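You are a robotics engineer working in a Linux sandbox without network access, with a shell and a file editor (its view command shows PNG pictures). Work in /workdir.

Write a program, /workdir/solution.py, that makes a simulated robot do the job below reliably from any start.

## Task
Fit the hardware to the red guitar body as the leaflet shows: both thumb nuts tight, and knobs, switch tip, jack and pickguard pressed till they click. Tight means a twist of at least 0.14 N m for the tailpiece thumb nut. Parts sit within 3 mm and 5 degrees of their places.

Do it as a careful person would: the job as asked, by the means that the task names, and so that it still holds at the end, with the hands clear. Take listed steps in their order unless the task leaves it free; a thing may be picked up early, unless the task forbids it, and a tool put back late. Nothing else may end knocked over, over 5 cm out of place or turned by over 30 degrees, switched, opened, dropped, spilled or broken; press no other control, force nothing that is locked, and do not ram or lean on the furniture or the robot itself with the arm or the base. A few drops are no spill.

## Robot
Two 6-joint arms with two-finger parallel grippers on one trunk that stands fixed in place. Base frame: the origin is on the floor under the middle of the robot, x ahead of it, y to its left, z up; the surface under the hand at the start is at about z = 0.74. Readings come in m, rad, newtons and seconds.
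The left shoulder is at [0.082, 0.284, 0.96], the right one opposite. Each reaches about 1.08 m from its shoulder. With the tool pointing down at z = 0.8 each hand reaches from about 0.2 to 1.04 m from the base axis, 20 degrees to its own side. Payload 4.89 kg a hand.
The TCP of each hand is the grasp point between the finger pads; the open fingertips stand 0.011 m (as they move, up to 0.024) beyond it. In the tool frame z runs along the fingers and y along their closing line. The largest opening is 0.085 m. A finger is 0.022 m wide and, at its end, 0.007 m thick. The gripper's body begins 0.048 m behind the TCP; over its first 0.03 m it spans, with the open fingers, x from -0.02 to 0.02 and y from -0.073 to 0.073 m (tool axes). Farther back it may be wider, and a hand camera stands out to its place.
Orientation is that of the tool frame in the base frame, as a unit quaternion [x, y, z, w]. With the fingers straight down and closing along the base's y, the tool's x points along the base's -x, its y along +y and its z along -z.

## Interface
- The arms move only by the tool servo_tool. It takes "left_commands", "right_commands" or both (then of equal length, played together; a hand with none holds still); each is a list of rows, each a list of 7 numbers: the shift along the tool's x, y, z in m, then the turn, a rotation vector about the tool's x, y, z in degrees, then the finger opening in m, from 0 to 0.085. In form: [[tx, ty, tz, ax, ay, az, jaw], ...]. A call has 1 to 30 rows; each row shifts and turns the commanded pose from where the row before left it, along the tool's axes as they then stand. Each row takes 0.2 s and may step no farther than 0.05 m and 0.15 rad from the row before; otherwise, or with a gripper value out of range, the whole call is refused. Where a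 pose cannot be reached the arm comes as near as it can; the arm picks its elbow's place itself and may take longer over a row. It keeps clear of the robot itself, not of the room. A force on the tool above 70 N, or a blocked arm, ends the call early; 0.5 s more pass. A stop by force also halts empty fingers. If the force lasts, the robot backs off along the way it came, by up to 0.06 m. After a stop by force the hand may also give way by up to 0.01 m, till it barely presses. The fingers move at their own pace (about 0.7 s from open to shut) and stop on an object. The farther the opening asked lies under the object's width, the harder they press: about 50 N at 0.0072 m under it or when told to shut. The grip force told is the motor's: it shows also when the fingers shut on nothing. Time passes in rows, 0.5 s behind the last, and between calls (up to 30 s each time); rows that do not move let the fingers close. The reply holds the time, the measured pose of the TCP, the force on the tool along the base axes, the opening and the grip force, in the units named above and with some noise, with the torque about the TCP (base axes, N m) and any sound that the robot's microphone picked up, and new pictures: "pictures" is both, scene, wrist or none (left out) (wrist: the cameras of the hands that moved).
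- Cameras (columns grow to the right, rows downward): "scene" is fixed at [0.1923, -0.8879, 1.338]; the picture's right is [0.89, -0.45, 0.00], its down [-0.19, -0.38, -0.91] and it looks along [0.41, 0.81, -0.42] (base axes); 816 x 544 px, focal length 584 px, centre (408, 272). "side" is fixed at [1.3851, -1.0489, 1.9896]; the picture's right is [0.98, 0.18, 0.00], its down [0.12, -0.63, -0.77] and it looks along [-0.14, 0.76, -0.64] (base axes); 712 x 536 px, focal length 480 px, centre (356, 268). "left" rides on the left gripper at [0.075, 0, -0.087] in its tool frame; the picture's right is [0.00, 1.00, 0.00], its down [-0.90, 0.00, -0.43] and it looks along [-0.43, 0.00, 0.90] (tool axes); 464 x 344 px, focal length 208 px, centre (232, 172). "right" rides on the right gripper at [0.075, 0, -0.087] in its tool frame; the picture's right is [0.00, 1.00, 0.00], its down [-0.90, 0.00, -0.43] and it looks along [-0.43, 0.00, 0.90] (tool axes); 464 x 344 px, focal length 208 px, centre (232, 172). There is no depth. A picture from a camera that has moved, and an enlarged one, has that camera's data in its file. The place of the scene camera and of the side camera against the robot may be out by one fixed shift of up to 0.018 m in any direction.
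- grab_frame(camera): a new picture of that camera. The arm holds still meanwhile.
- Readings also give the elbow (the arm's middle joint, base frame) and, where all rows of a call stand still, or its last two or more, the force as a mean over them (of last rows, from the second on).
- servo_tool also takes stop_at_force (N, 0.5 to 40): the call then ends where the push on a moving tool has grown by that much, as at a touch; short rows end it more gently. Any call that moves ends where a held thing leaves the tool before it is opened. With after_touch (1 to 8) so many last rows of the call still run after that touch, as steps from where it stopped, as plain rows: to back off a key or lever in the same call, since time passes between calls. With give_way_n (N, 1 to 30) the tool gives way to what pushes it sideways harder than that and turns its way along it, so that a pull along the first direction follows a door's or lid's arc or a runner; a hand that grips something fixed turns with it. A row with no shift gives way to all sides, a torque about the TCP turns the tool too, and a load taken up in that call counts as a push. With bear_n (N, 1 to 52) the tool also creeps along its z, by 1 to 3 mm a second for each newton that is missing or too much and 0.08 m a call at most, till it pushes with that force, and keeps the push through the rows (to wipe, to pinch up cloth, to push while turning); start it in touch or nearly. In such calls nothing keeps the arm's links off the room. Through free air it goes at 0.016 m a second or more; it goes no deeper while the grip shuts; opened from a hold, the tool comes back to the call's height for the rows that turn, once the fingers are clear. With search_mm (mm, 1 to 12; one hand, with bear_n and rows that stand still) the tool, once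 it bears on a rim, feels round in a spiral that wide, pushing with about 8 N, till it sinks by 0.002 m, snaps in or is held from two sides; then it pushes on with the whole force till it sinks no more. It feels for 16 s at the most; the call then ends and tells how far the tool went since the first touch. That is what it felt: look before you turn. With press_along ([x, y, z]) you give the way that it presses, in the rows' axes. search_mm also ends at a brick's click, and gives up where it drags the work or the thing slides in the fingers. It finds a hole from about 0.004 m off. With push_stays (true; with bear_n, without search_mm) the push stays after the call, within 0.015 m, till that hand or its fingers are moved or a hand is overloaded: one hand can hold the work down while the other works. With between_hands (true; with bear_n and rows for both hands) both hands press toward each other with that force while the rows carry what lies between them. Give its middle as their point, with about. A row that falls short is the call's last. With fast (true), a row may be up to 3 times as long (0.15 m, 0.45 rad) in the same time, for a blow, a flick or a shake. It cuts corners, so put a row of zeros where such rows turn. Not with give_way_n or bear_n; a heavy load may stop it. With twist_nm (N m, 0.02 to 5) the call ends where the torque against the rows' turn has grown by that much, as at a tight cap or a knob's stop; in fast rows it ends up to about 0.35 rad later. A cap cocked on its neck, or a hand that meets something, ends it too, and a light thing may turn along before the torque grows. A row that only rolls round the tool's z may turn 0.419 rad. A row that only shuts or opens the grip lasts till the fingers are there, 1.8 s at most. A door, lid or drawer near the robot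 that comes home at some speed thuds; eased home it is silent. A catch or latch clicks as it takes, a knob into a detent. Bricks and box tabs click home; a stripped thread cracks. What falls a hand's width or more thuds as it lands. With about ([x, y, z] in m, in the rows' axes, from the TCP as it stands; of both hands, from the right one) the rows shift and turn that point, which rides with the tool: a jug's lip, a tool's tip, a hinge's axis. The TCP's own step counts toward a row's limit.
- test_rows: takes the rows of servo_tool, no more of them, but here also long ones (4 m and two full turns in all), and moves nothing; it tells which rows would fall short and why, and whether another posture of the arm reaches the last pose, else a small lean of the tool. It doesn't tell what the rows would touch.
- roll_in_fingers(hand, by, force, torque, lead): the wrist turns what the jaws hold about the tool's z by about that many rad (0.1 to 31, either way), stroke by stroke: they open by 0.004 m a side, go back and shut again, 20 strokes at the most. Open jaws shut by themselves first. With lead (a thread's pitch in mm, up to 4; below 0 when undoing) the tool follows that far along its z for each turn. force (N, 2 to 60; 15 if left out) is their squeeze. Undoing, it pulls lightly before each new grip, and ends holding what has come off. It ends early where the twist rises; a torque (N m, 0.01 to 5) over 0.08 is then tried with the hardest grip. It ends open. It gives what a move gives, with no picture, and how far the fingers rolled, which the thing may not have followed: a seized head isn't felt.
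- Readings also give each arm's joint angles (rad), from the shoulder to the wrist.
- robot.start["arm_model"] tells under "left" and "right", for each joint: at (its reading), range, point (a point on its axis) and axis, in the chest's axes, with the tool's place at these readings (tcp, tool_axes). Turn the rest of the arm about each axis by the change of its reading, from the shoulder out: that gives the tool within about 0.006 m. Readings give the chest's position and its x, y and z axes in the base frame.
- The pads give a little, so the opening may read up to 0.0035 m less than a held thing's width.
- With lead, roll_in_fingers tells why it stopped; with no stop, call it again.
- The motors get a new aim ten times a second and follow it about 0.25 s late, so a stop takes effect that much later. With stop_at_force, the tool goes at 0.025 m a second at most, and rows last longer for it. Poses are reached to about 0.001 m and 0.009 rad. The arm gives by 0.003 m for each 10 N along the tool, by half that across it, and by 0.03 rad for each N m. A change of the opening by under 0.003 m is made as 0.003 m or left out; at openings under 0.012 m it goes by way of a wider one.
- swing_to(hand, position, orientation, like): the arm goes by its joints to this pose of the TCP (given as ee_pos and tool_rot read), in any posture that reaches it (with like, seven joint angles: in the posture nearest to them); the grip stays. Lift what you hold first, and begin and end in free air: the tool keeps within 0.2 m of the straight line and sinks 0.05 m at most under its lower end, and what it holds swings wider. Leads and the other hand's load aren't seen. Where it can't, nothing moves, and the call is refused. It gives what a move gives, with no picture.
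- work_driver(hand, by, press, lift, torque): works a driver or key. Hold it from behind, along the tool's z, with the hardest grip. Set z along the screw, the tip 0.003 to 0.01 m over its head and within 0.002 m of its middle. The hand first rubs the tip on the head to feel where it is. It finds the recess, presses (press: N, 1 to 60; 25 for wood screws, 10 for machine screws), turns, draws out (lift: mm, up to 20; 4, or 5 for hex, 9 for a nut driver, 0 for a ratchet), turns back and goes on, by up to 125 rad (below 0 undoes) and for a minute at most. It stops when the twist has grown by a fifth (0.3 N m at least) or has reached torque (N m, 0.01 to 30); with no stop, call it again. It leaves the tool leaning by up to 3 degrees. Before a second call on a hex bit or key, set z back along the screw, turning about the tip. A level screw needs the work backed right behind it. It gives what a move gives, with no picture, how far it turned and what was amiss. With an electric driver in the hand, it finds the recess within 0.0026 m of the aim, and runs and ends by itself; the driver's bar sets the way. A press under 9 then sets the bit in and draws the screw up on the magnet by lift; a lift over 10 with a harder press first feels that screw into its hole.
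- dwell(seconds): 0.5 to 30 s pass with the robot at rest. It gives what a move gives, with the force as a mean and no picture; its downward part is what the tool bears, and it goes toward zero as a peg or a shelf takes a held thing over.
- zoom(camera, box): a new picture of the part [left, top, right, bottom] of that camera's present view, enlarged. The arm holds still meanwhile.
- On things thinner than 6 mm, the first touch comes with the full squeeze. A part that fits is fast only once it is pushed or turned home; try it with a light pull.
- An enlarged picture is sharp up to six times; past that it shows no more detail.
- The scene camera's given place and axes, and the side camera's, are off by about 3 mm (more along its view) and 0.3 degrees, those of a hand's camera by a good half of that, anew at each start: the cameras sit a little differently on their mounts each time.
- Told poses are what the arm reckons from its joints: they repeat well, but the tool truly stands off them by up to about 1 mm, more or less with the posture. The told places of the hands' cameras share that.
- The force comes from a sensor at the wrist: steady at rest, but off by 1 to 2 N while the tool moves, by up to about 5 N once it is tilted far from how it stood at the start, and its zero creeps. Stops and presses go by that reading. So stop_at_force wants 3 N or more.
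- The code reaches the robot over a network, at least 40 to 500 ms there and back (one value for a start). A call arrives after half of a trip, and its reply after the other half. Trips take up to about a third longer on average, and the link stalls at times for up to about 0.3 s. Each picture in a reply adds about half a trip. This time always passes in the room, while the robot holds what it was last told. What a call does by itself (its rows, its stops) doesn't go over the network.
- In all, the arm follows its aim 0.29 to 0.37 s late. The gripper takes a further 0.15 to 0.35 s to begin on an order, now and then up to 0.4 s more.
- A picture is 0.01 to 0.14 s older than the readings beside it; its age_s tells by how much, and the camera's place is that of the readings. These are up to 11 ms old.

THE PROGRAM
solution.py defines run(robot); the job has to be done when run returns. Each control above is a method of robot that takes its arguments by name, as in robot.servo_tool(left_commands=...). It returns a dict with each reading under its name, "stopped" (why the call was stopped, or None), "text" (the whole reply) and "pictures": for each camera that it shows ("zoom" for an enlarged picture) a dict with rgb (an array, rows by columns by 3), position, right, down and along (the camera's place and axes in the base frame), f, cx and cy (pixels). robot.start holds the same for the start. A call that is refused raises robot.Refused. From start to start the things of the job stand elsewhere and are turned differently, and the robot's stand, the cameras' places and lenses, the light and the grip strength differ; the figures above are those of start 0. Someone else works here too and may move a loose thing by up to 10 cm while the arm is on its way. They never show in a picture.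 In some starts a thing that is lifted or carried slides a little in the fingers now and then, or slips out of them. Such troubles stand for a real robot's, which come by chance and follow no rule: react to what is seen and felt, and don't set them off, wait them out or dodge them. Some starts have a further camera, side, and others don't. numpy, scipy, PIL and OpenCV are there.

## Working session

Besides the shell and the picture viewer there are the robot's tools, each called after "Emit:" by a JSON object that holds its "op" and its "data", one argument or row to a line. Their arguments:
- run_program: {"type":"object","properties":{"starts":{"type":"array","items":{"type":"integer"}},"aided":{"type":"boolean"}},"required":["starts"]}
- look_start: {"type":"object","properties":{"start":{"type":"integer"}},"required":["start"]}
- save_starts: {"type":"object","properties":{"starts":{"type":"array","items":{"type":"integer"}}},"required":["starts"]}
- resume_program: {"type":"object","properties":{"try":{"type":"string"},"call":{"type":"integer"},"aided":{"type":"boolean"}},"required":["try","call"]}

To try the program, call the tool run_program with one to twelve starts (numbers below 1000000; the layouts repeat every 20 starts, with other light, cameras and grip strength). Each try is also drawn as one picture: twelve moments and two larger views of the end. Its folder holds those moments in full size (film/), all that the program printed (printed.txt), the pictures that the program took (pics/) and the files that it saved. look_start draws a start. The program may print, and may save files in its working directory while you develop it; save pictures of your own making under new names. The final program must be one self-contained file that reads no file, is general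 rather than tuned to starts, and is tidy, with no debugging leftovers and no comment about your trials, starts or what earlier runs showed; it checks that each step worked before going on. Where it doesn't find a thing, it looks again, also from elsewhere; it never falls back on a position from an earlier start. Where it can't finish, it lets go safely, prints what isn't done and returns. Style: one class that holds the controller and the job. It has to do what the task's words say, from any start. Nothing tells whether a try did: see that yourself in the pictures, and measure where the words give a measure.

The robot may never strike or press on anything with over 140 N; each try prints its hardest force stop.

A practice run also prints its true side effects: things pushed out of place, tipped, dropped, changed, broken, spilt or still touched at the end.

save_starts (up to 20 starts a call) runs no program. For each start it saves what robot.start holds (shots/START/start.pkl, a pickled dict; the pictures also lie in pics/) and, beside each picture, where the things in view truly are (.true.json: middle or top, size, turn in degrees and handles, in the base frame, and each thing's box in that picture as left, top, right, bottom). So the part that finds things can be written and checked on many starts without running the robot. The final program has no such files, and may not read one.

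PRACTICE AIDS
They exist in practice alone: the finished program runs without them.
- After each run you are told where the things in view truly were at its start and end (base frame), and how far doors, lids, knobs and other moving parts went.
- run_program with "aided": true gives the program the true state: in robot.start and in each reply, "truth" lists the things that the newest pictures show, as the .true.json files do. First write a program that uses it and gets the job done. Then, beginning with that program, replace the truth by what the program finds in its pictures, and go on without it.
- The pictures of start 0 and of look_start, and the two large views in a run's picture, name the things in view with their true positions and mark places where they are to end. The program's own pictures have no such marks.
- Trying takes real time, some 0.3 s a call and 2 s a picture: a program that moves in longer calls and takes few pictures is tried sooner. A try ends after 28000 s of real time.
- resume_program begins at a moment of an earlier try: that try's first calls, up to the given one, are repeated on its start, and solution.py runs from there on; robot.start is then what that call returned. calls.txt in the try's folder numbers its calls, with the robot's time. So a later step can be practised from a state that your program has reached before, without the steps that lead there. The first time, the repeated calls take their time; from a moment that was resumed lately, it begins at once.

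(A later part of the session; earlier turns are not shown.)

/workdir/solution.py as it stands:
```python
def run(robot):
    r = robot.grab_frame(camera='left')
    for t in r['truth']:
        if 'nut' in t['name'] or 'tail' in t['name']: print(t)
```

```bash
cd /workdir && ls && wc -l src/*.py && cat mk.sh && cat src/a_geom.py src/c_parts.py
```

```text
__pycache__
dev
mk.sh
pics
runs
shots
solution.py
src
start0
view
   193 src/a_geom.py
   151 src/b_draw.py
   275 src/c_parts.py
   268 src/d_robot.py
   100 src/e_fit.py
   350 src/f_find.py
   351 src/g_plan.py
   527 src/h_steps.py
   143 src/i_job.py
     4 src/z_run.py
  2362 total
#!/bin/bash
# usage: mk.sh [dev tail]
cd /workdir
if [ -n "$1" ]; then cat src/[a-y]_*.py dev/devbase.py dev/$1.py > solution.py; else cat src/*.py > solution.py; fi
python3 -m py_compile solution.py && wc -l solution.py
"""Fits the hardware to the guitar body in the order of the leaflet.

Every part and the body have an edge model that is fitted to zoomed pictures
of the hand cameras. A part that lies badly is first pushed clear, set down
upright on the board or given to the other hand. Each part is measured again
in the fingers, lowered onto its place under force control, screwed down or
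pressed till it clicks, and checked by eye before the next one is taken. At the
end the whole guitar is looked over once more.

Lengths are metres, except in the drawings of the parts, which are millimetres.
Poses are 4 x 4 matrices.
"""
import contextlib
import itertools
import re
from types import SimpleNamespace

import cv2
import numpy as np
from scipy import ndimage, signal
from scipy.spatial import ConvexHull, cKDTree
from scipy.spatial.transform import Rotation

MM = 0.001
HANDS = ("left", "right")
SIDE = {"left": 1, "right": -1}
OTHER = {"left": "right", "right": "left"}
UP = np.array([0.0, 0.0, 1.0])
OPEN = 0.085
TABLE_HEIGHT = 0.74
UPRIGHT_REACH = 0.88
MAP_CORNER, MAP_SIZE = np.array([0.3, -0.8]), np.array([1000, 1600])
DETOUR = 6
PUSH = 0.04
THIN = 6 * MM
NUT_TORQUE = 0.2
GREY = 150.0
TAKER_LOOKS = ((0, 0.035, -0.09), (0, -0.035, -0.09), (0, 0, -0.04))
WINDOW, PROBES, LEVELS = 32, 50, 5
CLEAR, GOOD_FIT = 0.26, 0.63
TROUBLES = (RuntimeError, ValueError, IndexError)


# ---------------------------------------------------------------- geometry

def frame(position=(0, 0, 0), rotation=None):
    pose = np.eye(4)
    pose[:3, 3] = position
    if rotation is not None:
        pose[:3, :3] = rotation
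    return pose


def spin(vector):
    return cv2.Rodrigues(np.array(vector, float))[0]


def rotvec(rotation):
    return Rotation.from_matrix(rotation).as_rotvec()


def turn(axis, degrees):
    return spin(np.radians(degrees) * np.eye(3)["xyz".index(axis)])


def place(pose, points):
    return np.asarray(points) @ pose[:3, :3].T + pose[:3, 3]


def inverse(pose):
    return frame(-pose[:3, :3].T @ pose[:3, 3], pose[:3, :3].T)


def shifted(pose, shift):
    return frame(pose[:3, 3] + shift, pose[:3, :3])


def unit(vectors):
    vectors = np.asarray(vectors, float)
    return vectors / np.maximum(np.linalg.norm(vectors, axis=-1, keepdims=True), 1e-12)


def angle(a, b):
    return np.degrees(np.arccos(np.clip(unit(a) @ unit(b), -1, 1)))


def aligning(a, b):
    """The smallest rotation that takes direction a to direction b."""
    axis = np.cross(a, b)
    if np.linalg.norm(axis) < 1e-9:
        axis = np.cross(a, [0.6, 0.7, 0.4])
    return spin(unit(axis) * np.radians(angle(a, b)))


def levelled(pose):
    return frame(pose[:3, 3], aligning(pose[:3, 2], UP) @ pose[:3, :3])


def heading_of(direction):
    return np.degrees(np.arctan2(direction[1], direction[0]))


def pointing_down(yaw=0.0, tilt=0.0):
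    """Tool axes with the fingers down, leant away from the camera's side by tilt."""
    return turn("z", yaw) @ turn("y", 180 - tilt)


def sphere_points(count):
    k = np.arange(count) + 0.5
    z, around = 1 - 2 * k / count, k * np.pi * (3 - np.sqrt(5))
    return np.c_[np.sqrt(1 - z * z) * np.cos(around), np.sqrt(1 - z * z) * np.sin(around), z]


SIGHTS = sphere_points(200)


def direction_layer(directions):
    """Sorts level directions into eight classes, opposite ones alike."""
    return np.rint(np.arctan2(directions[..., 1], directions[..., 0]) * 8 / np.pi).astype(int) % 8


def project(view, points):
    local = place(inverse(view.pose), points)
    return view.f * local[..., :2] / np.maximum(local[..., 2:], 1e-3) + view.centre


def on_level(view, pixels, height):
    """Where the rays through these pixels meet the level plane at that height."""
    local = (np.asarray(pixels, float) - view.centre) / view.f
    rays = local @ view.pose[:3, :2].T + view.pose[:3, 2]
    return view.pose[:3, 3] + rays * (height - view.pose[2, 3]) / np.minimum(rays[..., 2:], -1e-3)


def sample(image, pixels):
    pixels = (pixels - 0.5).astype(np.float32)
    return cv2.remap(image, pixels[..., 0], pixels[..., 1], cv2.INTER_LINEAR,
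                     borderMode=cv2.BORDER_REPLICATE).astype(np.float32)


def coloured(rgb, low, high):
    """Which pixels lie within bounds on hue, saturation and value."""
    hsv = cv2.cvtColor(rgb.astype(np.float32) / 255.01, cv2.COLOR_RGB2HSV)
    return ((hsv >= low) & (np.minimum(hsv, (360, 1, 1)) <= high)).all(axis=2)


def cord_coloured(rgb):
    """Strong colours other than the browns of the table and the amber of the knobs."""
    return coloured(rgb, (0, 0.55, 0.2), (8, 1, 1)) | coloured(rgb, (44, 0.55, 0.2), (360, 1, 1))


def level_grid(low, high, spacing, height):
    return np.dstack(np.meshgrid(np.arange(low[0], high[0], spacing), np.arange(low[1], high[1], spacing), height))


def lattice(low, high, spacing):
    axes = [np.linspace(a, b, int(np.ceil((b - a) / spacing)) + 1) for a, b in zip(low, high)]
    return np.stack(np.meshgrid(*axes), axis=-1).reshape(-1, len(axes))


def box_skin(low, high, spacing):
    grid = lattice(low, high, spacing)
    return grid[(np.isclose(grid, low) | np.isclose(grid, high)).any(axis=1)]


def in_boxes(points, boxes, margin=0.0):
    points = points[..., None, :]
    return ((points > boxes[:, 0] - margin) & (points < boxes[:, 1] + margin)).all(axis=-1).any(axis=-1)


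def convex(corners):
    centre = (corners.min(axis=0) + corners.max(axis=0)) / 2
    return SimpleNamespace(corners=corners, centre=centre, radius=np.linalg.norm(corners - centre, axis=1).max(),
                           planes=np.unique(ConvexHull(corners).equations.round(7), axis=0))


def moved(pose, shape):
    normals = shape.planes[:, :3] @ pose[:3, :3].T
    return SimpleNamespace(centre=place(pose, shape.centre), radius=shape.radius,
                           planes=np.c_[normals, shape.planes[:, 3] - normals @ pose[:3, 3]])


def hidden(points, eye, shape, margin=0.0):
    """Which points a convex shape, grown by margin, hides from the eye."""
    rays, offset = unit(points - eye), shape.centre - eye
    result = offset @ offset - (rays @ offset) ** 2 < (shape.radius + 2 * abs(margin)) ** 2
    normals, levels = shape.planes[:, :3], shape.planes[:, 3] - margin
    start = points[result] @ normals.T + levels
    rate = normals @ eye + levels - start
    cut = -start / np.where(np.abs(rate) < 1e-12, 1e-12, rate)
    enter = np.where(rate < 0, cut, 0.0).max(axis=1)
    leave = np.where(rate > -1e-12, cut, 1.0).min(axis=1)
    result[result] = np.maximum(enter, 0) < np.minimum(leave, 1)
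    return result


# ---------------------------------------------------------------- the guitar and its hardware
# The body's axes: x toward the neck, y away from the control cavity, z = 0 on its face.

BOARD_LEVEL, TABLE_LEVEL = -38 * MM, -47 * MM
BOARD_OUTLINE = oblong(800, 320, at=(11, -20))
FIXTURES = [(oblong(30, 29, at=(291, -45)), 13), *[(oblong(9, 25, at=(x, -119)), 17) for x in (310, 342)]]
BODY_OUTLINE = np.array([
    (-169, 0), (-165, -68), (-152, -102), (-130, -124), (-96, -130), (-48, -126), (0, -116), (48, -106),
    (136, -110), (156, -102), (161, -86), (143, -64), (146, -45), (172, -34), (174, -4), (172, 30),
    (186, 58), (189, 78), (160, 95), (132, 102), (88, 97), (48, 87), (24, 89), (-12, 102), (-52, 120),
    (-84, 125), (-112, 122), (-136, 110), (-156, 84), (-167, 52)], float)
GUARD_OUTLINE = np.array([
    (-59.5, 17.4), (-58.9, 10.8), (-55.1, 3.6), (-50.2, -2.1), (-43.8, -6.8), (-35.2, -11.2), (-25.9, -14.7),
    (-15.3, -18.0), (-5.2, -20.3), (8.1, -22.5), (25.5, -24.0), (39.1, -23.8), (47.1, -22.9), (55.2, -21.0),
    (60.3, -17.7), (61.5, -13.8), (60.2, -7.2), (56.0, 4.4), (55.9, 14.8), (54.5, 19.2), (49.4, 22.3),
    (40.7, 23.8), (29.0, 24.4), (-2.5, 24.1), (-31.4, 24.6), (-45.1, 24.2), (-56.1, 22.0)])
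STRINGS = (np.arange(6) - 2.5) * 10.22
SHAFTS, LEVER = (-45, -12, 21), 50


def body_drawing():
    pieces = [pocket(oblong(34.7, 84.6, 6.15, (x, 0))) for x in (-3.9, 86.2)]
    pieces += [pocket(oblong(114.5, 21.5, at=(-69.1, -89))), pocket(oblong(44, 51.9, at=(136.4, 0)), 3),
               mark(circle(16, (-142, -20)), 0), mark(circle(4.7, (44.2, -71.1)), 0),
               mark(circle(4.7, (104.3, -71.1)), 0)]
    for sign in (1, -1):
        post, stud = (-44, 37.05 * sign), (-88, 41.1 * sign)
        pieces += [mark(circle(16.4, post), 5.1), rod(3.7, 5.1, 14.7, post, sharp=()),
                   mark(circle(14.3, stud), 3.2), rod(5.9, 3.2, 21.3, stud, sharp=())]
    return pieces


def board_drawing():
    level = BOARD_LEVEL / MM
    return [mark(BOARD_OUTLINE, level)] + [block(outline, level, level + height) for outline, height in FIXTURES]


def stand_drawing(height):
    """The leaflet on its stand, about the middle of its lower edge, up to a height on the page."""
    page = block(oblong(420, height, at=(0, height / 2)), -0.5, 0, sharp=(1,))
    if height < 297:
        page.edges = [tuple(column[1:] for column in page.edges[1])]
    return [placed(page, turn("x", 63), (0, 0, 3))]


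def part_drawings():
    """Each kind of part upright about its middle, with its length along x."""
    case = oblong(84.4, 34.45, 6.65)
    pickup = [solid((-12.25, oblong(82, 32, 5.5)), (-10.5, case), (10, case), (12.25, oblong(83.2, 33.25, 6.05)),
                    sharp=(1, 3))] + [mark(circle(5.25, (x, 0)), 13.15) for x in STRINGS]
    bar = oblong(87, 13, 4)
    bridge = [solid((-6.5, bar), (1.4, bar), (2.4, oblong(85, 11, 3)), sharp=(0,))]
    bridge += [solid((2.4, oblong(9.05, 5.8, at=(x, 0))), (6.2, oblong(9.05, 0.3, at=(x, 0))), sharp=(0,))
               for x in STRINGS]
    bar, face = oblong(99.4, 17.5, 7.9), oblong(96.2, 14.3, 6.3)
    tailpiece = [solid((-5.6, face), (-4.1, bar), (4.2, bar), (5.7, face), sharp=(1,))]
    guard = [block(GUARD_OUTLINE, 5.5, 8, sharp=(1,))]
    for sign in (1, -1):
        bridge += [mark(circle(4.15, (37.07 * sign, 0)), z, facing) for z, facing in ((2.4, 1), (-6.5, -1))]
        tailpiece += [mark(circle(6.35, (41 * sign, 0)), z, facing) for z, facing in ((5.7, 1), (-5.6, -1))]
        tailpiece += [placed(mark(circle(2.4, (x, -0.6 * sign), 8), 8.75), turn("x", 90 * sign)) for x in STRINGS]
        peg = (30 * sign, 0)
        guard += [mark(circle(5.85, peg), 8.4), rod(9, -1, 5.5, peg, sharp=(0,)), rod(4.8, -8.5, -1, peg, sharp=())]
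    nut = [lathed((-5.5, 19.7), (-4.75, 21.2), (4.75, 21.2), (5.5, 19.7)),
           mark(circle(6.55), 5.5), mark(circle(6.55), -5.5, -1)]
    jack = [rod(15.8, -13.2, 4.4, sharp=(0,)), lathed((4.4, 30), (6.2, 32.15), (7.5, 19), sharp=(1,)),
            rod(17.1, 7.5, 13.45, sides=6), mark(circle(6.15), 13.45)]
    plate = [block(oblong(113, 21), -15.2, -1.2, sharp=(0,)), block(oblong(132.1, 29.3, 12.3), -1.2, 0, sharp=(1,)),
             rod(9.75, 0, 6.3, (LEVER, 0), sharp=(1,)), rod(3.2, 6.3, 13.1, (LEVER, 0), sharp=(1,))]
    plate += [rod(5.7, 2.4, 11.7, (x, 0), sharp=(1,)) for x in SHAFTS]
    knob = [lathed((-8, 20.6), (-7.1, 22.15), (-1.6, 22.4), (6.45, 20.2), (8, 17.15), sharp=(1, 4)),
            mark(circle(6.2), -8, -1)]
    tip = [lathed((-7.85, 10.45), (-5.65, 11.8), (4.9, 11.8), (7.85, 6.15)), mark(circle(3.55), -7.85, -1)]
    plug = [rod(14.3, -14, 13), rod(12.5, -19, -14), rod(6.3, -49, -19, sharp=()), rod(7, 13, 22, sharp=())]
    return {"black pickup": pickup, "cream pickup": pickup, "bridge": bridge, "tailpiece": tailpiece,
            "thumb nut": nut, "jack": jack, "control plate": plate, "knob": knob, "switch tip": tip,
            "pickguard": guard, "patch plug": plug}


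def pinch(rotation, middle, width, span, length=0.0, step=0.0, cost=0.0, offsets=(0,)):
    """Where the pads may close on a part: along the y of these axes, about middle.

    They meet it between the heights in span, over length along x; the second
    pad's place lies higher than the first's by step. The pads' middle may lie
    off the part's by any of the offsets.
    """
    patch = lattice((-length / 2, 0, span[0]), (length / 2, 0, span[1]), 2.0)
    return SimpleNamespace(pose=frame(np.array(middle) * MM, rotation), width=width * MM, cost=cost,
                           patches=[(patch + sign * step / 2 * UP) * MM for sign in (1, -1)], offsets=offsets)


def bar_pinches(width, span, places, thickness=None):
    """Across a bar's sides and, for one that lies on its side, across its top and bottom."""
    pinches = [pinch(np.eye(3), (x, 0, 0), width, span, 24, cost=abs(x) / 25) for x in places]
    if thickness:
        low, high = thickness
        pinches += [pinch(turn("x", 90), (x, 0, (low + high) / 2), high - low, (2 - width / 2, width / 2 - 2), 24,
                          cost=2 + abs(x) / 25) for x in places]
    return pinches


def round_pinches(width, span, cost=0.0):
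    return [pinch(turn("z", around), (0, 0, 0), width, span, cost=cost, offsets=(0, 3, -3, 6, -6))
            for around in range(0, 180, 15)]


def end_pinch(height, radius):
    """Across the two ends of a round part that lies on its side."""
    return [pinch(turn("x", 90), (0, 0, 0), height, (-radius, radius), 2 * radius, offsets=(0, 3, -3, 6, -6, 9, -9))]


def edge_pinch(middle, width, thickness, skew, cost):
    """Across the edges of a thin plate, askew by so many degrees."""
    lean = np.radians(skew)
    return pinch(turn("x", skew), middle, width * np.cos(lean) + thickness * abs(np.sin(lean)), (-1, 1),
                 step=width * np.sin(lean), cost=cost + abs(skew) / 4)


def plate_pinches():
    """Across the control plate's edges, askew if need be, and across the box under it, between the shafts."""
    pinches = bar_pinches(29.2, (-1.5, 0), (0, 15, -15, 30, -30)) + bar_pinches(21, (-14, -3), (4.5, -28.5), (-15.2, 0))
    return pinches + [edge_pinch((x, 0, -0.6), 29.2, 1.2, skew, abs(x) / 25)
                      for x in (0, 15, -15) for skew in (10, -10, 20, -20)]


def guard_pinches():
    """Across the pickguard's long edges, a little askew if need be, and across both its pegs."""
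    pinches = [pinch(turn("z", 90), (0, 0, 0), 69, (-1, 5), cost=2)]
    for x, skew in itertools.product((-28, -20, -10, 0, 12, 25), range(-15, 16, 5)):
        curved = np.interp(min(x + 11, 30), *GUARD_OUTLINE[1:12].T)
        pinches.append(edge_pinch((x, (24.3 + curved) / 2, 6.75), 24.3 - curved, 2.5, skew, abs(x - 10) / 25))
    return pinches


def grip_row(pose, width, cost, approach=None, span=None):
    """The tool's pose and opening once the fingers are shut, and before, if they turn the part in shutting."""
    return pose, width, cost, pose if approach is None else approach, span or width


def guard_face_grips():
    """The pickguard mostly leans on one edge. These grips take the raised edge by its faces and swing it up."""
    for x, sign, slant, swing, side in itertools.product((-25, -10, 5, 20, 35), (1, -1), (0, 25, -25),
                                                         (0, 8, 16, 24), (0, 180)):
        edge = 24.3 if sign > 0 else np.interp(x, *GUARD_OUTLINE[1:15].T)
        axes = turn("z", slant) @ turn("x", 90 * sign) @ turn("z", side)
        pose = frame(np.array([x, edge - 14 * sign, 6.75]) * MM - fingertip_reach(0) * axes[:, 2], axes)
        hinge = frame((0, -24 * sign * MM, 6.75 * MM))
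        span = 6 * MM + 2 * (abs(edge) + 24) * MM * np.sin(np.radians(swing))
        yield grip_row(pose, 2.5 * MM, 3 + abs(x) / 40 + abs(slant) / 25 + swing / 12,
                       hinge @ frame(rotation=turn("x", swing * sign)) @ inverse(hinge) @ pose, span)


def pinch_grips(pinches, skin):
    """All tool poses, in the part's axes, in which the pads get a fair bite on it."""
    for spot in pinches:
        tip, boxes = fingertip_reach(spot.width), hand_boxes(spot.width + 1.6 * MM)[:7]
        for lean, side in itertools.product(range(0, 360, 15), (0, 180)):
            axes = turn("y", lean) @ turn("z", side)
            patches = [patch @ axes for patch in spot.patches]
            nearest = max(patch[:, 2].min() for patch in patches)
            shifts = np.array([(x * MM, 0, nearest + depth * MM - tip) for x in spot.offsets
                               for depth in (2, 2.7, 3.5, 4.5, 5.5, 7, 9, 12)])
            inside = [patch - shifts[:, None] for patch in patches]
            bites = np.min([np.minimum(np.minimum(tip - p[..., 2], 0.012 - np.abs(p[..., 0])),
                                       p[..., 2] - tip + 0.036).max(axis=1) for p in inside], axis=0)
            points = place(inverse(spot.pose), skin) @ axes
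            points = points[(np.abs(points[:, 1]) > spot.width / 2 + 0.8 * MM) | (points[:, 2] < nearest - 0.03)]
            struck = in_boxes(points[::3] - shifts[:, None], boxes).any(axis=1)
            for shift, bite in zip(shifts[~struck], bites[~struck]):
                if bite > 1.5 * MM:
                    yield grip_row(spot.pose @ frame(axes @ shift, axes), spot.width,
                                   spot.cost + 12 * MM / min(bite, 9 * MM) + abs(shift[0]) / 0.02)


def grip_table(kind):
    rows = [*pinch_grips(kind.pinches, kind.skin), *(guard_face_grips() if kind.name == "pickguard" else ())]
    return SimpleNamespace(**dict(zip(("pose", "width", "cost", "approach", "span"), map(np.array, zip(*rows)))))


def bar_attitudes(rolls, pitches, step, period):
    return np.array([turn("z", yaw) @ turn("y", pitch) @ turn("x", roll)
                     for roll, pitch, yaw in itertools.product(rolls, pitches, np.arange(0, period, step))])


def round_attitudes(count, spins=(0,)):
    return np.array([aligning(UP, axis) @ turn("z", around)
                     for axis in [UP, -UP, *sphere_points(count)] for around in spins])


def unlike(kind, one, other):
    """Whether two attitudes of a part differ clearly, its symmetries aside."""
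    if kind.round:
        return all(angle(one @ same[:, 2], other[:, 2]) > 20 for same in kind.turns)
    return all(np.trace((one @ same).T @ other) < 1 + 2 * np.cos(np.radians(20)) for same in kind.turns)


def shape_of(name, drawing, spacing=1.0, **traits):
    """All that is needed to look for a thing in pictures."""
    model = edge_model(drawing, spacing)
    corners = np.vstack([shape.corners for shape in model.solids.values()])
    radius = np.linalg.norm(corners, axis=1).max()
    shown = visible_edges(model, np.array([0.2, 0.2, 1]) * (0.25 + 3 * radius))
    traits = {"turns": [np.eye(3)], "round": False, "corners": corners, **traits}
    return SimpleNamespace(name=name, drawing=drawing, model=model, radius=radius, outlines={},
                           edge_length=model.length[shown].sum(), **traits)


def catalogue():
    """The kinds of loose thing.

    colour bounds hue, saturation and value; turns are a part's symmetries; rolls
    are the ways a long part mostly lies; entry is the way from the first touch
    to the seat; presses are the places along it for pushing it home; steady is
    the lean (degrees) from which it falls back upright; cocks weighs the risk
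    of seating it with a leaning hand.
    """
    half = [np.eye(3), turn("z", 180)]
    white, places = ((0, 0, 0.6), (360, 0.25, 1)), (0, 10, -10, 20, -20)
    pickup = dict(pinches=bar_pinches(34.3, (-10, 11.5), (0, 12, -12, 22, -22), (-12.25, 13)), turns=half,
                  rolls=(0, 90, 180), entry=14.5)
    hexagon = [pinch(turn("z", around), (0, 0, 0), 14.8, (8, 13.4), 6) for around in (0, 60, 120)]
    kinds = {
        "black pickup": dict(colour=((0, 0, 0), (360, 1, 0.52)), **pickup),
        "cream pickup": dict(colour=((10, 0.04, 0.55), (100, 0.5, 1)), **pickup),
        "bridge": dict(pinches=bar_pinches(13, (-6, 1.5), places, (-6.5, 6.3)), turns=half, rolls=(0, 90, 180),
                       entry=9.6, colour=((0, 0, 0), (360, 0.8, 1))),
        "tailpiece": dict(pinches=bar_pinches(17.6, (-5, 3.7), places, (-5.5, 5.5)), turns=half, rolls=(0, 90),
                          entry=18, upright_bias=0.14),
        "thumb nut": dict(pinches=round_pinches(21, (-4.7, 4.7)) + end_pinch(11, 6), round=True, entry=7, screws=True,
                          turns=[np.eye(3), turn("x", 180)], upright_bias=0, steady=30),
        "jack": dict(pinches=hexagon + round_pinches(32, (4.4, 6.4), 2) + round_pinches(15.7, (-13, 0), 2),
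                     round=True, entry=18, clicks=True),
        "control plate": dict(pinches=plate_pinches(), rolls=(0, 25, -25, 72, -72, 135, -135), entry=14),
        "knob": dict(pinches=round_pinches(22, (-7, 4)) + end_pinch(16, 5.5), round=True, entry=11, clicks=True,
                     steady=30, colour=((24, 0.42, 0.45), (56, 1, 1))),
        "switch tip": dict(pinches=round_pinches(11.8, (-5.6, 4.9)) + end_pinch(15.7, 2), round=True, entry=9,
                           clicks=True, cocks=8, colour=white),
        "pickguard": dict(pinches=guard_pinches(), rolls=(0, 16, -16, 32, -32, 50, -50, 180), entry=7.5, clicks=True,
                          presses=(0, 0.03, -0.03), colour=white),
        "patch plug": dict(pinches=[], round=True, colour=((0, 0.45, 0.2), (360, 1, 1)), upright_bias=0)}
    defaults = dict(clicks=False, screws=False, presses=(0,), steady=10, cocks=1, upright_bias=0.05,
                    colour=((0, 0, 0), (360, 0.55, 1)))
    for name, drawing in part_drawings().items():
        kind = kinds[name] = shape_of(name, drawing, **{**defaults, **kinds[name]})
        kind.skin = skin_of(kind.model)
        kind.press_points = at_height([(x, 0) for x in kind.presses], kind.corners[:, 2].max())
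        kind.grips = grip_table(kind) if kind.pinches else None
        if name == "patch plug":
            kind.likely = kind.possible = bar_attitudes((90,), (0,), 4, 360)
        elif kind.round:
            kind.likely = round_attitudes(60)
            kind.possible = round_attitudes(300, (0, 20, 40) if name == "jack" else (0,))
        else:
            kind.likely = bar_attitudes(kind.rolls, (0,), 4, 360 // len(kind.turns))
            kind.possible = bar_attitudes(range(0, 360, 15), (0, 11, -11, 22, -22), 3, 360 // len(kind.turns))
        kind.propped = kind.likely
        if not kind.round:
            leaning = bar_attitudes((0, 16, -16), (0, 11, -11, 20, -20), 4, 360 // len(kind.turns))
            kind.propped = np.vstack([kind.likely, leaning])
        kind.upright = kind.possible[kind.possible[:, 2, 2] > kind.possible[:, 2, 2].max() - 1e-4]
    return kinds


def leaflet():
    """The steps in their order: the kind of part and its seat, in the body's axes."""
    across, plate = turn("z", 90), np.array([-69.1, -89, 1.5])
    seats = [("black pickup", (-3.9, 0, -2.6), across), ("cream pickup", (86.2, 0, -2.6), across),
             ("bridge", (-44, 0, 11.8), across), ("tailpiece", (-88, 0, 9), across),
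             ("thumb nut", (-88, 41.1, 20), None), ("thumb nut", (-88, -41.1, 20), None),
             ("jack", (-142, -20, -4.5), None), ("control plate", plate, None)]
    seats += [("knob", plate + (x, 0, 10), None) for x in SHAFTS]
    seats += [("switch tip", plate + (LEVER, 0, 13.5), None), ("pickguard", (74.25, -71.1, 1), None)]
    return [(name, frame(np.array(position) * MM, rotation)) for name, position, rotation in seats]
```

```bash
cd /workdir && cat src/f_find.py
```

```text
    # ------------------------------------------------------------ searching pictures

    def edge_pixels(self, view):
        """The picture's edges: their pixels, their directions and how clear they are."""
        image = self.smoothed(view, 1).astype(np.float32)
        dx, dy = (cv2.Sobel(image, cv2.CV_32F, *order) / 4 for order in ((1, 0), (0, 1)))
        xx, xy, yy = (dx * dx).sum(axis=2), (dx * dy).sum(axis=2), (dy * dy).sum(axis=2)
        slope = np.sqrt((xx + yy) / (0.25 + np.linalg.norm(image, axis=2) / 300))
        heading = np.arctan2(2 * xy, xx - yy) / 2
        across = np.dstack([np.cos(heading), np.sin(heading)])
        pixels = np.indices(slope.shape)[::-1].transpose(1, 2, 0) + 0.5
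        ridge = (slope > 8) & (slope >= sample(slope, pixels + across)) & (slope > sample(slope, pixels - across))
        return pixels[ridge], across[ridge][:, ::-1] * [1, -1], slope[ridge] ** 2 / (slope[ridge] ** 2 + 14 ** 2)

    def chart(self, views, middle, half, grain):
        """Lays the edges of pictures taken from one place out on the level square round middle.

        The chart has a layer of edge evidence for each of eight directions.
        """
        size, corner = int(2 * half / grain), middle[:2] - half
        layers, seen = np.zeros((8, size, size), np.uint8), np.zeros((size, size), np.uint8)
        for view in views:
            border = np.array([(0, 0), (1, 0), (1, 1), (0, 1)]) * view.rgb.shape[1::-1]
            outline = ((on_level(view, border, middle[2])[:, :2] - corner) / grain).clip(-9999, 9999)
            cv2.fillPoly(seen, [outline[:, ::-1].astype(np.int32)], 1)
            pixels, along, clear = view.edges = view.edges or self.edge_pixels(view)
            points = on_level(view, pixels, middle[2])[:, :2]
            cells = np.floor((points - corner) / grain).astype(int)
            layer = direction_layer(on_level(view, pixels + along, middle[2])[:, :2] - points)
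            inside = ((cells >= 0) & (cells < size)).all(axis=1)
            np.maximum.at(layers, (layer[inside], *cells[inside].T), (255 * clear[inside]).astype(np.uint8))
        for layer in layers:
            layer[:] = np.max([share * cv2.dilate(layer, np.ones((width, width), np.uint8))
                               for share, width in ((1, 1), (0.85, 3), (0.45, 5))], axis=0)
        layers = np.maximum(layers, ndimage.maximum_filter1d(layers, 3, axis=0, mode="wrap") // 4 * 3)
        busy = 0.4 * layers.mean(axis=0)
        for layer in layers:
            layer[:] = np.rint(LEVELS * np.where(seen, (layer - busy) / 222, 0.2).clip(0, 1))
        return SimpleNamespace(eye=views[0].pose[:3, 3], level=middle[2], corner=corner, grain=grain, layers=layers)

    def colours(self, view, points):
        """The colours that a picture shows at a grid of points, balanced so that the board is a middle grey."""
        return sample(self.smoothed(view, 1), project(view, points)) * self.balance[view.hand]

    def colour_map(self, views, ground):
        """The colours that pictures show at a grid of points, and which of the points they show."""
        rgb, seen = np.zeros(ground.shape, np.float32), np.zeros(ground.shape[:2], bool)
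        for view in views:
            pixels = project(view, ground)
            inside = ((pixels > 0) & (pixels < view.rgb.shape[1::-1])).all(axis=2)
            rgb[inside] = self.colours(view, ground)[inside]
            seen |= inside
        return rgb, seen

    def erase_known(self, view):
        """Drops the picture's edges that belong to things already found, so that they mislead no more."""
        known = np.zeros(view.rgb.shape[:2], np.uint8)

        def outline(points):
            return project(view, points).clip(-9999, 9999).astype(np.int32)

        for points in [self.clutter["stand"][::7]] + [place(part.pose, part.kind.corners) for part in self.loose]:
            cv2.fillConvexPoly(known, cv2.convexHull(outline(points)), 1)
        cv2.polylines(known, [outline(place(self.bench, at_height(BOARD_OUTLINE, BOARD_LEVEL / MM) * MM))], True, 1)
        known = cv2.dilate(known | cord_coloured(view.rgb * self.balance[view.hand]), np.ones((5, 5), np.uint8))
        edges = view.edges or self.edge_pixels(view)
        view.edges = tuple(column[known[tuple(edges[0].astype(int).T[::-1])] == 0] for column in edges)

    @staticmethod
    def outlines(kind, sights):
        """For each direction of sight, in the part's axes, evenly spread points of the edges that show."""
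        nearest = (sights @ SIGHTS.T).argmax(axis=1)
        for k in set(nearest) - set(kind.outlines):
            index = visible_edges(kind.model, (0.25 + 3 * kind.radius) * SIGHTS[k])
            run = np.cumsum(kind.model.length[index])
            kind.outlines[k] = index[np.searchsorted(run, (np.arange(PROBES) + 0.5) / PROBES * run[-1])]
        return np.array([kind.outlines[k] for k in nearest])

    def match_outlines(self, kind, chart, rotations, centres):
        """Edge evidence for the part in each attitude, at each shift within a window round its centre."""
        index = self.outlines(kind, np.einsum("nij,ni->nj", rotations, unit(chart.eye - centres)))
        rays = kind.model.points[index] @ rotations.transpose(0, 2, 1) + (centres - chart.eye)[:, None]
        tangents = kind.model.tangents[index] @ rotations.transpose(0, 2, 1)
        layer = direction_layer(tangents[..., :2] - rays[..., :2] * tangents[..., 2:] / rays[..., 2:])
        points = chart.eye[:2] + rays[..., :2] * (chart.level - chart.eye[2]) / rays[..., 2:]
        cells = np.floor((points - chart.corner) / chart.grain).astype(int) - WINDOW // 2
        windows = np.lib.stride_tricks.sliding_window_view(chart.layers, (WINDOW, WINDOW), axis=(1, 2))
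        cells = cells.clip(0, windows.shape[1] - 1)
        total = np.zeros((len(rotations), WINDOW, WINDOW), np.uint8)
        for k in range(PROBES):
            total += windows[layer[:, k], cells[:, k, 0], cells[:, k, 1]]
        return total

    def best_matches(self, kind, charts, spot, rotations, count=1):
        """The best few (evidence, pose) of a part that rests on the spot's level, in the window round it."""
        centres = spot - (rotations[:, 2] @ kind.corners.T).min(axis=1)[:, None] * UP
        evidence = np.zeros((len(rotations), WINDOW, WINDOW), np.uint16)
        for chart in charts:
            evidence += self.match_outlines(kind, chart, rotations, centres)
            peaks = evidence.reshape(len(rotations), -1).max(axis=1)
            keep = np.argsort(-peaks)[:max(len(peaks) // 4, 12 * count)]
            evidence, rotations, centres = evidence[keep], rotations[keep], centres[keep]
        matches = []
        for grid, rotation, centre in zip(evidence, rotations, centres):
            if len(matches) < count and all(unlike(kind, rotation, pose[:3, :3]) for _, pose in matches):
                shift = (np.array(np.unravel_index(grid.argmax(), grid.shape)) - WINDOW // 2) * charts[0].grain
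                matches.append((grid.max() / (LEVELS * PROBES * len(charts)),
                                frame(centre + np.r_[shift, 0], rotation)))
        return matches

    def floors(self, point, radius):
        """The levels on which a part at this place may rest."""
        heights = self.terrain.ground[self.cells(point + radius * SIGHTS[::5])]
        levels, counts = np.unique(heights.round(3), return_counts=True)
        return levels[counts > 2]

    @staticmethod
    def shows(view, point):
        pixel = project(view, point)
        return bool(((pixel > 0) & (pixel < view.rgb.shape[1::-1])).all())

    def has_colour(self, kind, pose, views):
        """Whether the part's main body shows in its kind's colour, the more leniently the longer it is sought."""
        shape = kind.model.solids[0]
        corners = shape.corners[np.linspace(0, len(shape.corners) - 1, 24).astype(int)]
        points = place(pose, shape.centre + 0.65 * (corners - shape.centre))
        colours = [self.colours(view, point[None, None]) for view in views for point in points
                   if self.shows(view, point)]
        slack = self.vain_searches * np.array([[-1], [1]]) * (20, 0.06, 0.05)
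        return bool(colours) and bool(coloured(np.median(colours, axis=0), *(kind.colour + slack))[0, 0])

    def right_way_up(self, kind, pose, views):
        """The tailpiece has the same outline upside down, but its domed top shows in bands and its underside evenly."""
        if kind.name != "tailpiece" or abs(pose[2, 2]) < 0.8:
            return pose
        upright, overturned = sorted((pose, pose @ frame(rotation=turn("x", 180))), key=lambda one: -one[2, 2])
        face = place(upright, level_grid((-0.028, -0.006), (0.028, 0.0062), 0.4 * MM, 5.7 * MM))
        shades = [cv2.blur(np.log(self.colours(view, face).mean(axis=2) + 20), (15, 1)) for view in views]
        bands = [np.median(np.ptp(signal.detrend(shade, axis=0), axis=0)) for shade in shades]
        return upright if np.median(bands) > 0.15 else overturned

    def footing(self, kind, pose):
        """How far the part floats over the ground, and how far its middle overhangs the points it rests on."""
        points = place(pose, kind.skin)
        least, most = (points[:, 2] - ground[self.cells(points)] for ground in self.terrain.ground_limits[::-1])
        gap = np.clip(0, np.partition(least, 3)[3], np.partition(most, 3)[3])
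        contacts = cv2.convexHull((points[least < gap + 1.5 * MM, :2] / MM).astype(np.float32))
        return gap, max(-cv2.pointPolygonTest(contacts, tuple(pose[:2, 3] / MM), True), 0) * MM

    def rate(self, kind, pose, views):
        """A sighting: a pose weighed by the edges that it explains and by how likely a part is to lie so."""
        share, length = self.agreement(kind.model, pose, views)
        length *= len(views) / len({view.pose[:3, 3].round(2).tobytes() for view in views})
        gap, overhang = self.footing(kind, pose)
        doubt = min(max(abs(gap) - 2.5 * MM, 0) / 0.03, 0.15) + min(overhang / 0.04, 0.1)
        doubt += kind.upright_bias * min(1 - pose[2, 2], 1.5)
        return SimpleNamespace(kind=kind, pose=pose, share=share, sure=False,
                               rating=(share - 0.3) * min(length / kind.edge_length, 1.25) ** 0.75 - doubt)

    def best_stations(self, stations, point):
        """The numbers of the nearest three places from which a picture shows the point."""
        showing = [k for k, views in enumerate(stations) if any(self.shows(view, point) for view in views)]
        return sorted(showing, key=lambda k: np.linalg.norm(stations[k][0].pose[:3, 3] - point))[:3]

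    @staticmethod
    def rocked(kind, pose):
        """The poses that a long part takes as either end is raised or lowered."""
        axis = unit(np.cross(UP, pose[:3, 0]))
        pivots = [frame(place(pose, (end * kind.radius, 0, 0))) for end in (0.8, -0.8)]
        return [pivot @ frame(rotation=spin(axis * np.radians(degrees))) @ inverse(pivot) @ pose
                for pivot in pivots for degrees in (4, -4, 8, -8)]

    def refine(self, kind, seeds, views, spreads=(6, 6, 2, 5, 5, 10)):
        """Fits each seed to the pictures and returns the best sighting."""
        poses = [self.fit(kind.model, seed, views, (2.5, 1.5, 0.9, 0.6), (seed, np.eye(3), spreads)) for seed in seeds]
        return max((self.rate(kind, pose, views) for pose in poses), key=lambda one: one.rating)

    def identify(self, kind, stations, point, spread=0.0):
        """The best sighting of a part of this kind near the point, or as much farther off as spread, or None."""
        stations = [[view for view in stations[k]
                     if any(self.shows(view, point + kind.radius * sight) for sight in SIGHTS[::10])]
                    for k in self.best_stations(stations, point)]
        charts = [self.chart(views, point, kind.radius + spread + 0.03, 0.8 * MM) for views in stations]
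        spots = [np.r_[spot, level] for spot in lattice(point[:2] - spread, point[:2] + spread, 0.025)
                 for level in self.floors(np.r_[spot, 0], kind.radius)]
        views, seeds = sum(stations, []), []
        for rotations, count in ((kind.upright, 1), (kind.likely, 2), (kind.possible, 4)):
            matches = [match for spot in spots for match in self.best_matches(kind, charts, spot, rotations, count)]
            seeds += [pose for _, pose in sorted(matches, key=lambda match: -match[0])[:count * (2 if spread else 1)]]
        best, flat = self.refine(kind, seeds, views), self.refine(kind, seeds[:1], views, (6, 6, 1, 0.2, 0.2, 10))
        if not kind.round and 0.36 < best.share < GOOD_FIT:
            best = self.refine(kind, [best.pose, *self.rocked(kind, best.pose)], views)
        flat.rating += 0.04
        best = max(best, flat, key=lambda one: one.rating)
        return best if best.share > 0.42 and best.rating > 0.04 and self.has_colour(kind, best.pose, views) else None

    def candidates(self, kind, stations, matches, tried):
        """Yields the vacant places not tried yet that look like this kind of part, the likeliest first."""
        mistaken = [point for other, point in self.mistaken if other is kind]
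        for evidence, pose in sorted(matches, key=lambda match: -match[0]):
            point = pose[:3, 3]
            views = sum((stations[k] for k in self.best_stations(stations, point)), [])
            if (evidence > 0.33 and all(np.linalg.norm(point - other) > 0.016 for other in tried + mistaken)
                    and self.is_vacant(kind, pose, 10 * MM) and self.has_colour(kind, pose, views)):
                tried.append(point)
                yield point

    def is_vacant(self, kind, pose, tolerance):
        """Whether a part could lie so without cutting deeply into anything on the map."""
        points = place(pose, kind.skin)
        cells = self.cells(points)
        depth = np.maximum(self.terrain.things[cells] - 2 * MM, self.terrain.ground[cells] - tolerance) - points[:, 2]
        return (depth > 0).mean() < 0.2 + 0.06 * self.vain_searches

    def on_body(self, point):
        return self.terrain.ground[self.cells(point)] > self.bench[2, 3] - 0.01

    def may_lie(self, kind, point):
        """A part is looked for on the body only if one of its kind was lost there."""
        near = kind is self.lost.kind and np.linalg.norm((point - self.lost.point)[:2]) < 0.12
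        return near or not self.on_body(point)

    def rough_matches(self, kind, spots):
        """Yields the best match at each spot for each level on which the part may rest there."""
        for spot, charts in spots:
            levels = self.floors(spot, max(kind.radius, 0.02))
            for level in levels[levels < self.bench[2, 3] - 0.01 * (1 if kind is not self.lost.kind else -1)]:
                rotations = kind.propped if level < levels[-1] else kind.likely
                for evidence, pose in self.best_matches(kind, charts, np.r_[spot[:2], level], rotations):
                    if self.may_lie(kind, pose[:3, 3]):
                        yield evidence, pose

    def busy_spots(self, stations, spots):
        """Pairs each of the spots at which edges show with the charts that show it best."""
        charts = [self.chart(views, np.r_[views[0].pose[:2, 3] + (0.15, 0), spots[0, 2]], 0.42, 1.3 * MM)
                  for views in stations]
        paired = [(spot, [charts[k] for k in self.best_stations(stations, spot)]) for spot in spots
                  if self.terrain.near[self.cells(spot)] < self.bench[2, 3] + 0.03]
        return [(spot, chosen) for spot, chosen in paired if any(self.has_edges(chart, spot) for chart in chosen)]

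    def find_parts(self, stations, spots):
        """Looks round the spots for all things that are not accounted for, the plain cases first."""
        tried = {name: [] for name in self.kinds}
        for extra in (1, 3, 8):
            self.assign(CLEAR)
            kinds = [kind for kind in self.kinds.values() if self.missing(kind) and (kind.grips or extra < 8)]
            if extra > 1:
                for view in sum(stations, []):
                    self.erase_known(view)
            busy = self.busy_spots(stations, spots) if kinds else []
            for kind in kinds:
                points = self.candidates(kind, stations, list(self.rough_matches(kind, busy)), tried[kind.name])
                found = [self.identify(kind, stations, point)
                         for point in itertools.islice(points, self.missing(kind) + extra)]
                self.sightings += [one for one in found if one and self.may_lie(kind, one.pose[:3, 3])]
        self.assign()

    @staticmethod
    def weight(sighting):
        return sighting.sure + sighting.share + sighting.rating + 0.3 * sighting.kind.edge_length

    def assign(self, least=0.0):
        """Picks the best sightings that go together as the loose things on the table."""
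        self.loose = []
        self.map_terrain()
        for one in sorted(self.sightings, key=self.weight, reverse=True):
            wanted = self.wanted(one.kind) > sum(part.kind is one.kind for part in self.loose)
            if one.sure or (wanted and one.rating > least and self.is_vacant(one.kind, one.pose, 6 * MM)):
                self.loose.append(one)
                self.map_terrain()

    @staticmethod
    def has_edges(chart, spot):
        row, column = ((spot[:2] - chart.corner) / chart.grain).astype(int)
        return (chart.layers[:, max(row - 28, 0):row + 28, max(column - 28, 0):column + 28] >= LEVELS - 1).sum() > 20

    def wanted(self, kind):
        """How many of this kind may still lie about."""
        count = sum(step.kind is kind and step.fitted is None for step in self.steps) if kind.grips else 8
        return count - sum(held.kind is kind for held in self.held.values() if held)

    def missing(self, kind):
        """How many of this kind have not been seen clearly."""
        clear = sum(part.kind is kind and part.rating > CLEAR for part in self.loose)
        return max(self.wanted(kind) - clear, 0)

    def find_cords(self, stations, spots):
        """Points on the patch cords: the strong colours that all stations show on the bare table."""
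        ground = level_grid(spots.min(axis=0) - 0.1, spots.max(axis=0) + 0.1, 2 * MM,
                            self.bench[2, 3] + TABLE_LEVEL + 5 * MM)
        colours, seen = zip(*[self.colour_map(views, ground) for views in stations])
        votes = sum(ndimage.binary_dilation(cord_coloured(rgb)) for rgb in colours)
        points = ground[votes >= np.maximum(np.sum(seen, axis=0), 2)]
        return points[self.terrain.far[self.cells(points)] < points[:, 2] + 0.003]

    def find_large(self, kind, views, spots, rotations):
        """The best (share, pose) for a large thing that stands at one of the spots."""
        middle = (spots.min(axis=0) + spots.max(axis=0)) / 2
        charts = [self.chart([view], middle, np.abs(spots - middle).max() + 0.3, 2.2 * MM) for view in views]
        matches = [match for spot in spots for match in self.best_matches(kind, charts, spot, rotations)]
        seeds = [pose for _, pose in sorted(matches, key=lambda match: -match[0])[:4]]
        return self.best_fit(kind.model, seeds, views, (8, 5, 3, 2, 1.2), (20, 20, 8, 0.2, 0.2, 5))

    def find_body(self, views):
        """Finds the body at the largest red patch of the pictures; tells whether it is there."""
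        ground = level_grid((0.3, -0.5), (1.25, 0.5), 4 * MM, TABLE_HEIGHT - TABLE_LEVEL)
        rgb = self.colour_map(views, ground)[0]
        redness = rgb[..., 0] / (rgb[..., 1:].max(axis=2) + 20)
        labels, count = ndimage.label(ndimage.binary_opening(redness > np.quantile(redness, 0.9), iterations=3))
        if not count:
            return False
        centre = ground[labels == 1 + np.bincount(labels[labels > 0] - 1).argmax()].mean(axis=0)
        spots = centre + lattice((-0.06, -0.06, 0), (0.06, 0.06, 0), 0.06)
        body = shape_of("body", body_drawing(), 2.0, corners=np.zeros((1, 3)))
        share, pose = self.find_large(body, views, spots, bar_attitudes((0,), (0,), 1.5, 360))
        if share > 0.4:
            self.body = pose
        return share > 0.4

    def find_stand(self, views):
        """Finds the leaflet's stand behind the board and returns points all over it, or None."""
        spots = place(self.bench, at_height(lattice((-0.13, 0.2), (0.13, 0.32), 0.065), TABLE_LEVEL + 3 * MM))
        rotations = np.array([self.bench[:3, :3] @ turn("z", yaw) for yaw in range(-35, 36)])
        share, pose = self.find_large(shape_of("stand", stand_drawing(110), 4.0), views, spots, rotations)
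        if share < 0.35:
            return None
        ground = lattice((-0.213, -0.003), (0.213, 0.195), 2.5 * MM)
        return place(pose, np.c_[ground, np.minimum(0.012 + ground[:, 1] * np.tan(np.radians(63)), 0.27)])

    def balance_colours(self, views):
        """Takes each camera's colour cast and brightness from the bare board."""
        spots = self.board_spots()
        bare = spots[self.terrain.ground_limits[1][self.cells(spots)] < spots[:, 2] + 1 * MM]
        for view in views:
            rgb, seen = self.colour_map([view], bare[None])
            self.balance[view.hand] *= GREY / np.median(rgb[seen], axis=0)

    def find_bench(self, views):
        """Finds the board under the body and the stand behind it; tells whether they are there."""
        prior = (levelled(self.body), np.eye(3), (20, 20, 0.1, 0.01, 0.01, 5))
        board = edge_model(board_drawing(), 4.0)
        self.bench = levelled(self.fit(board, prior[0], views, (16, 10, 6, 3, 2, 1.2), prior))
        self.map_ground()
        self.balance_colours(views)
        stand = self.find_stand(views)
        if stand is not None:
            self.clutter["stand"] = stand
            self.map_terrain()
        return stand is not None
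```

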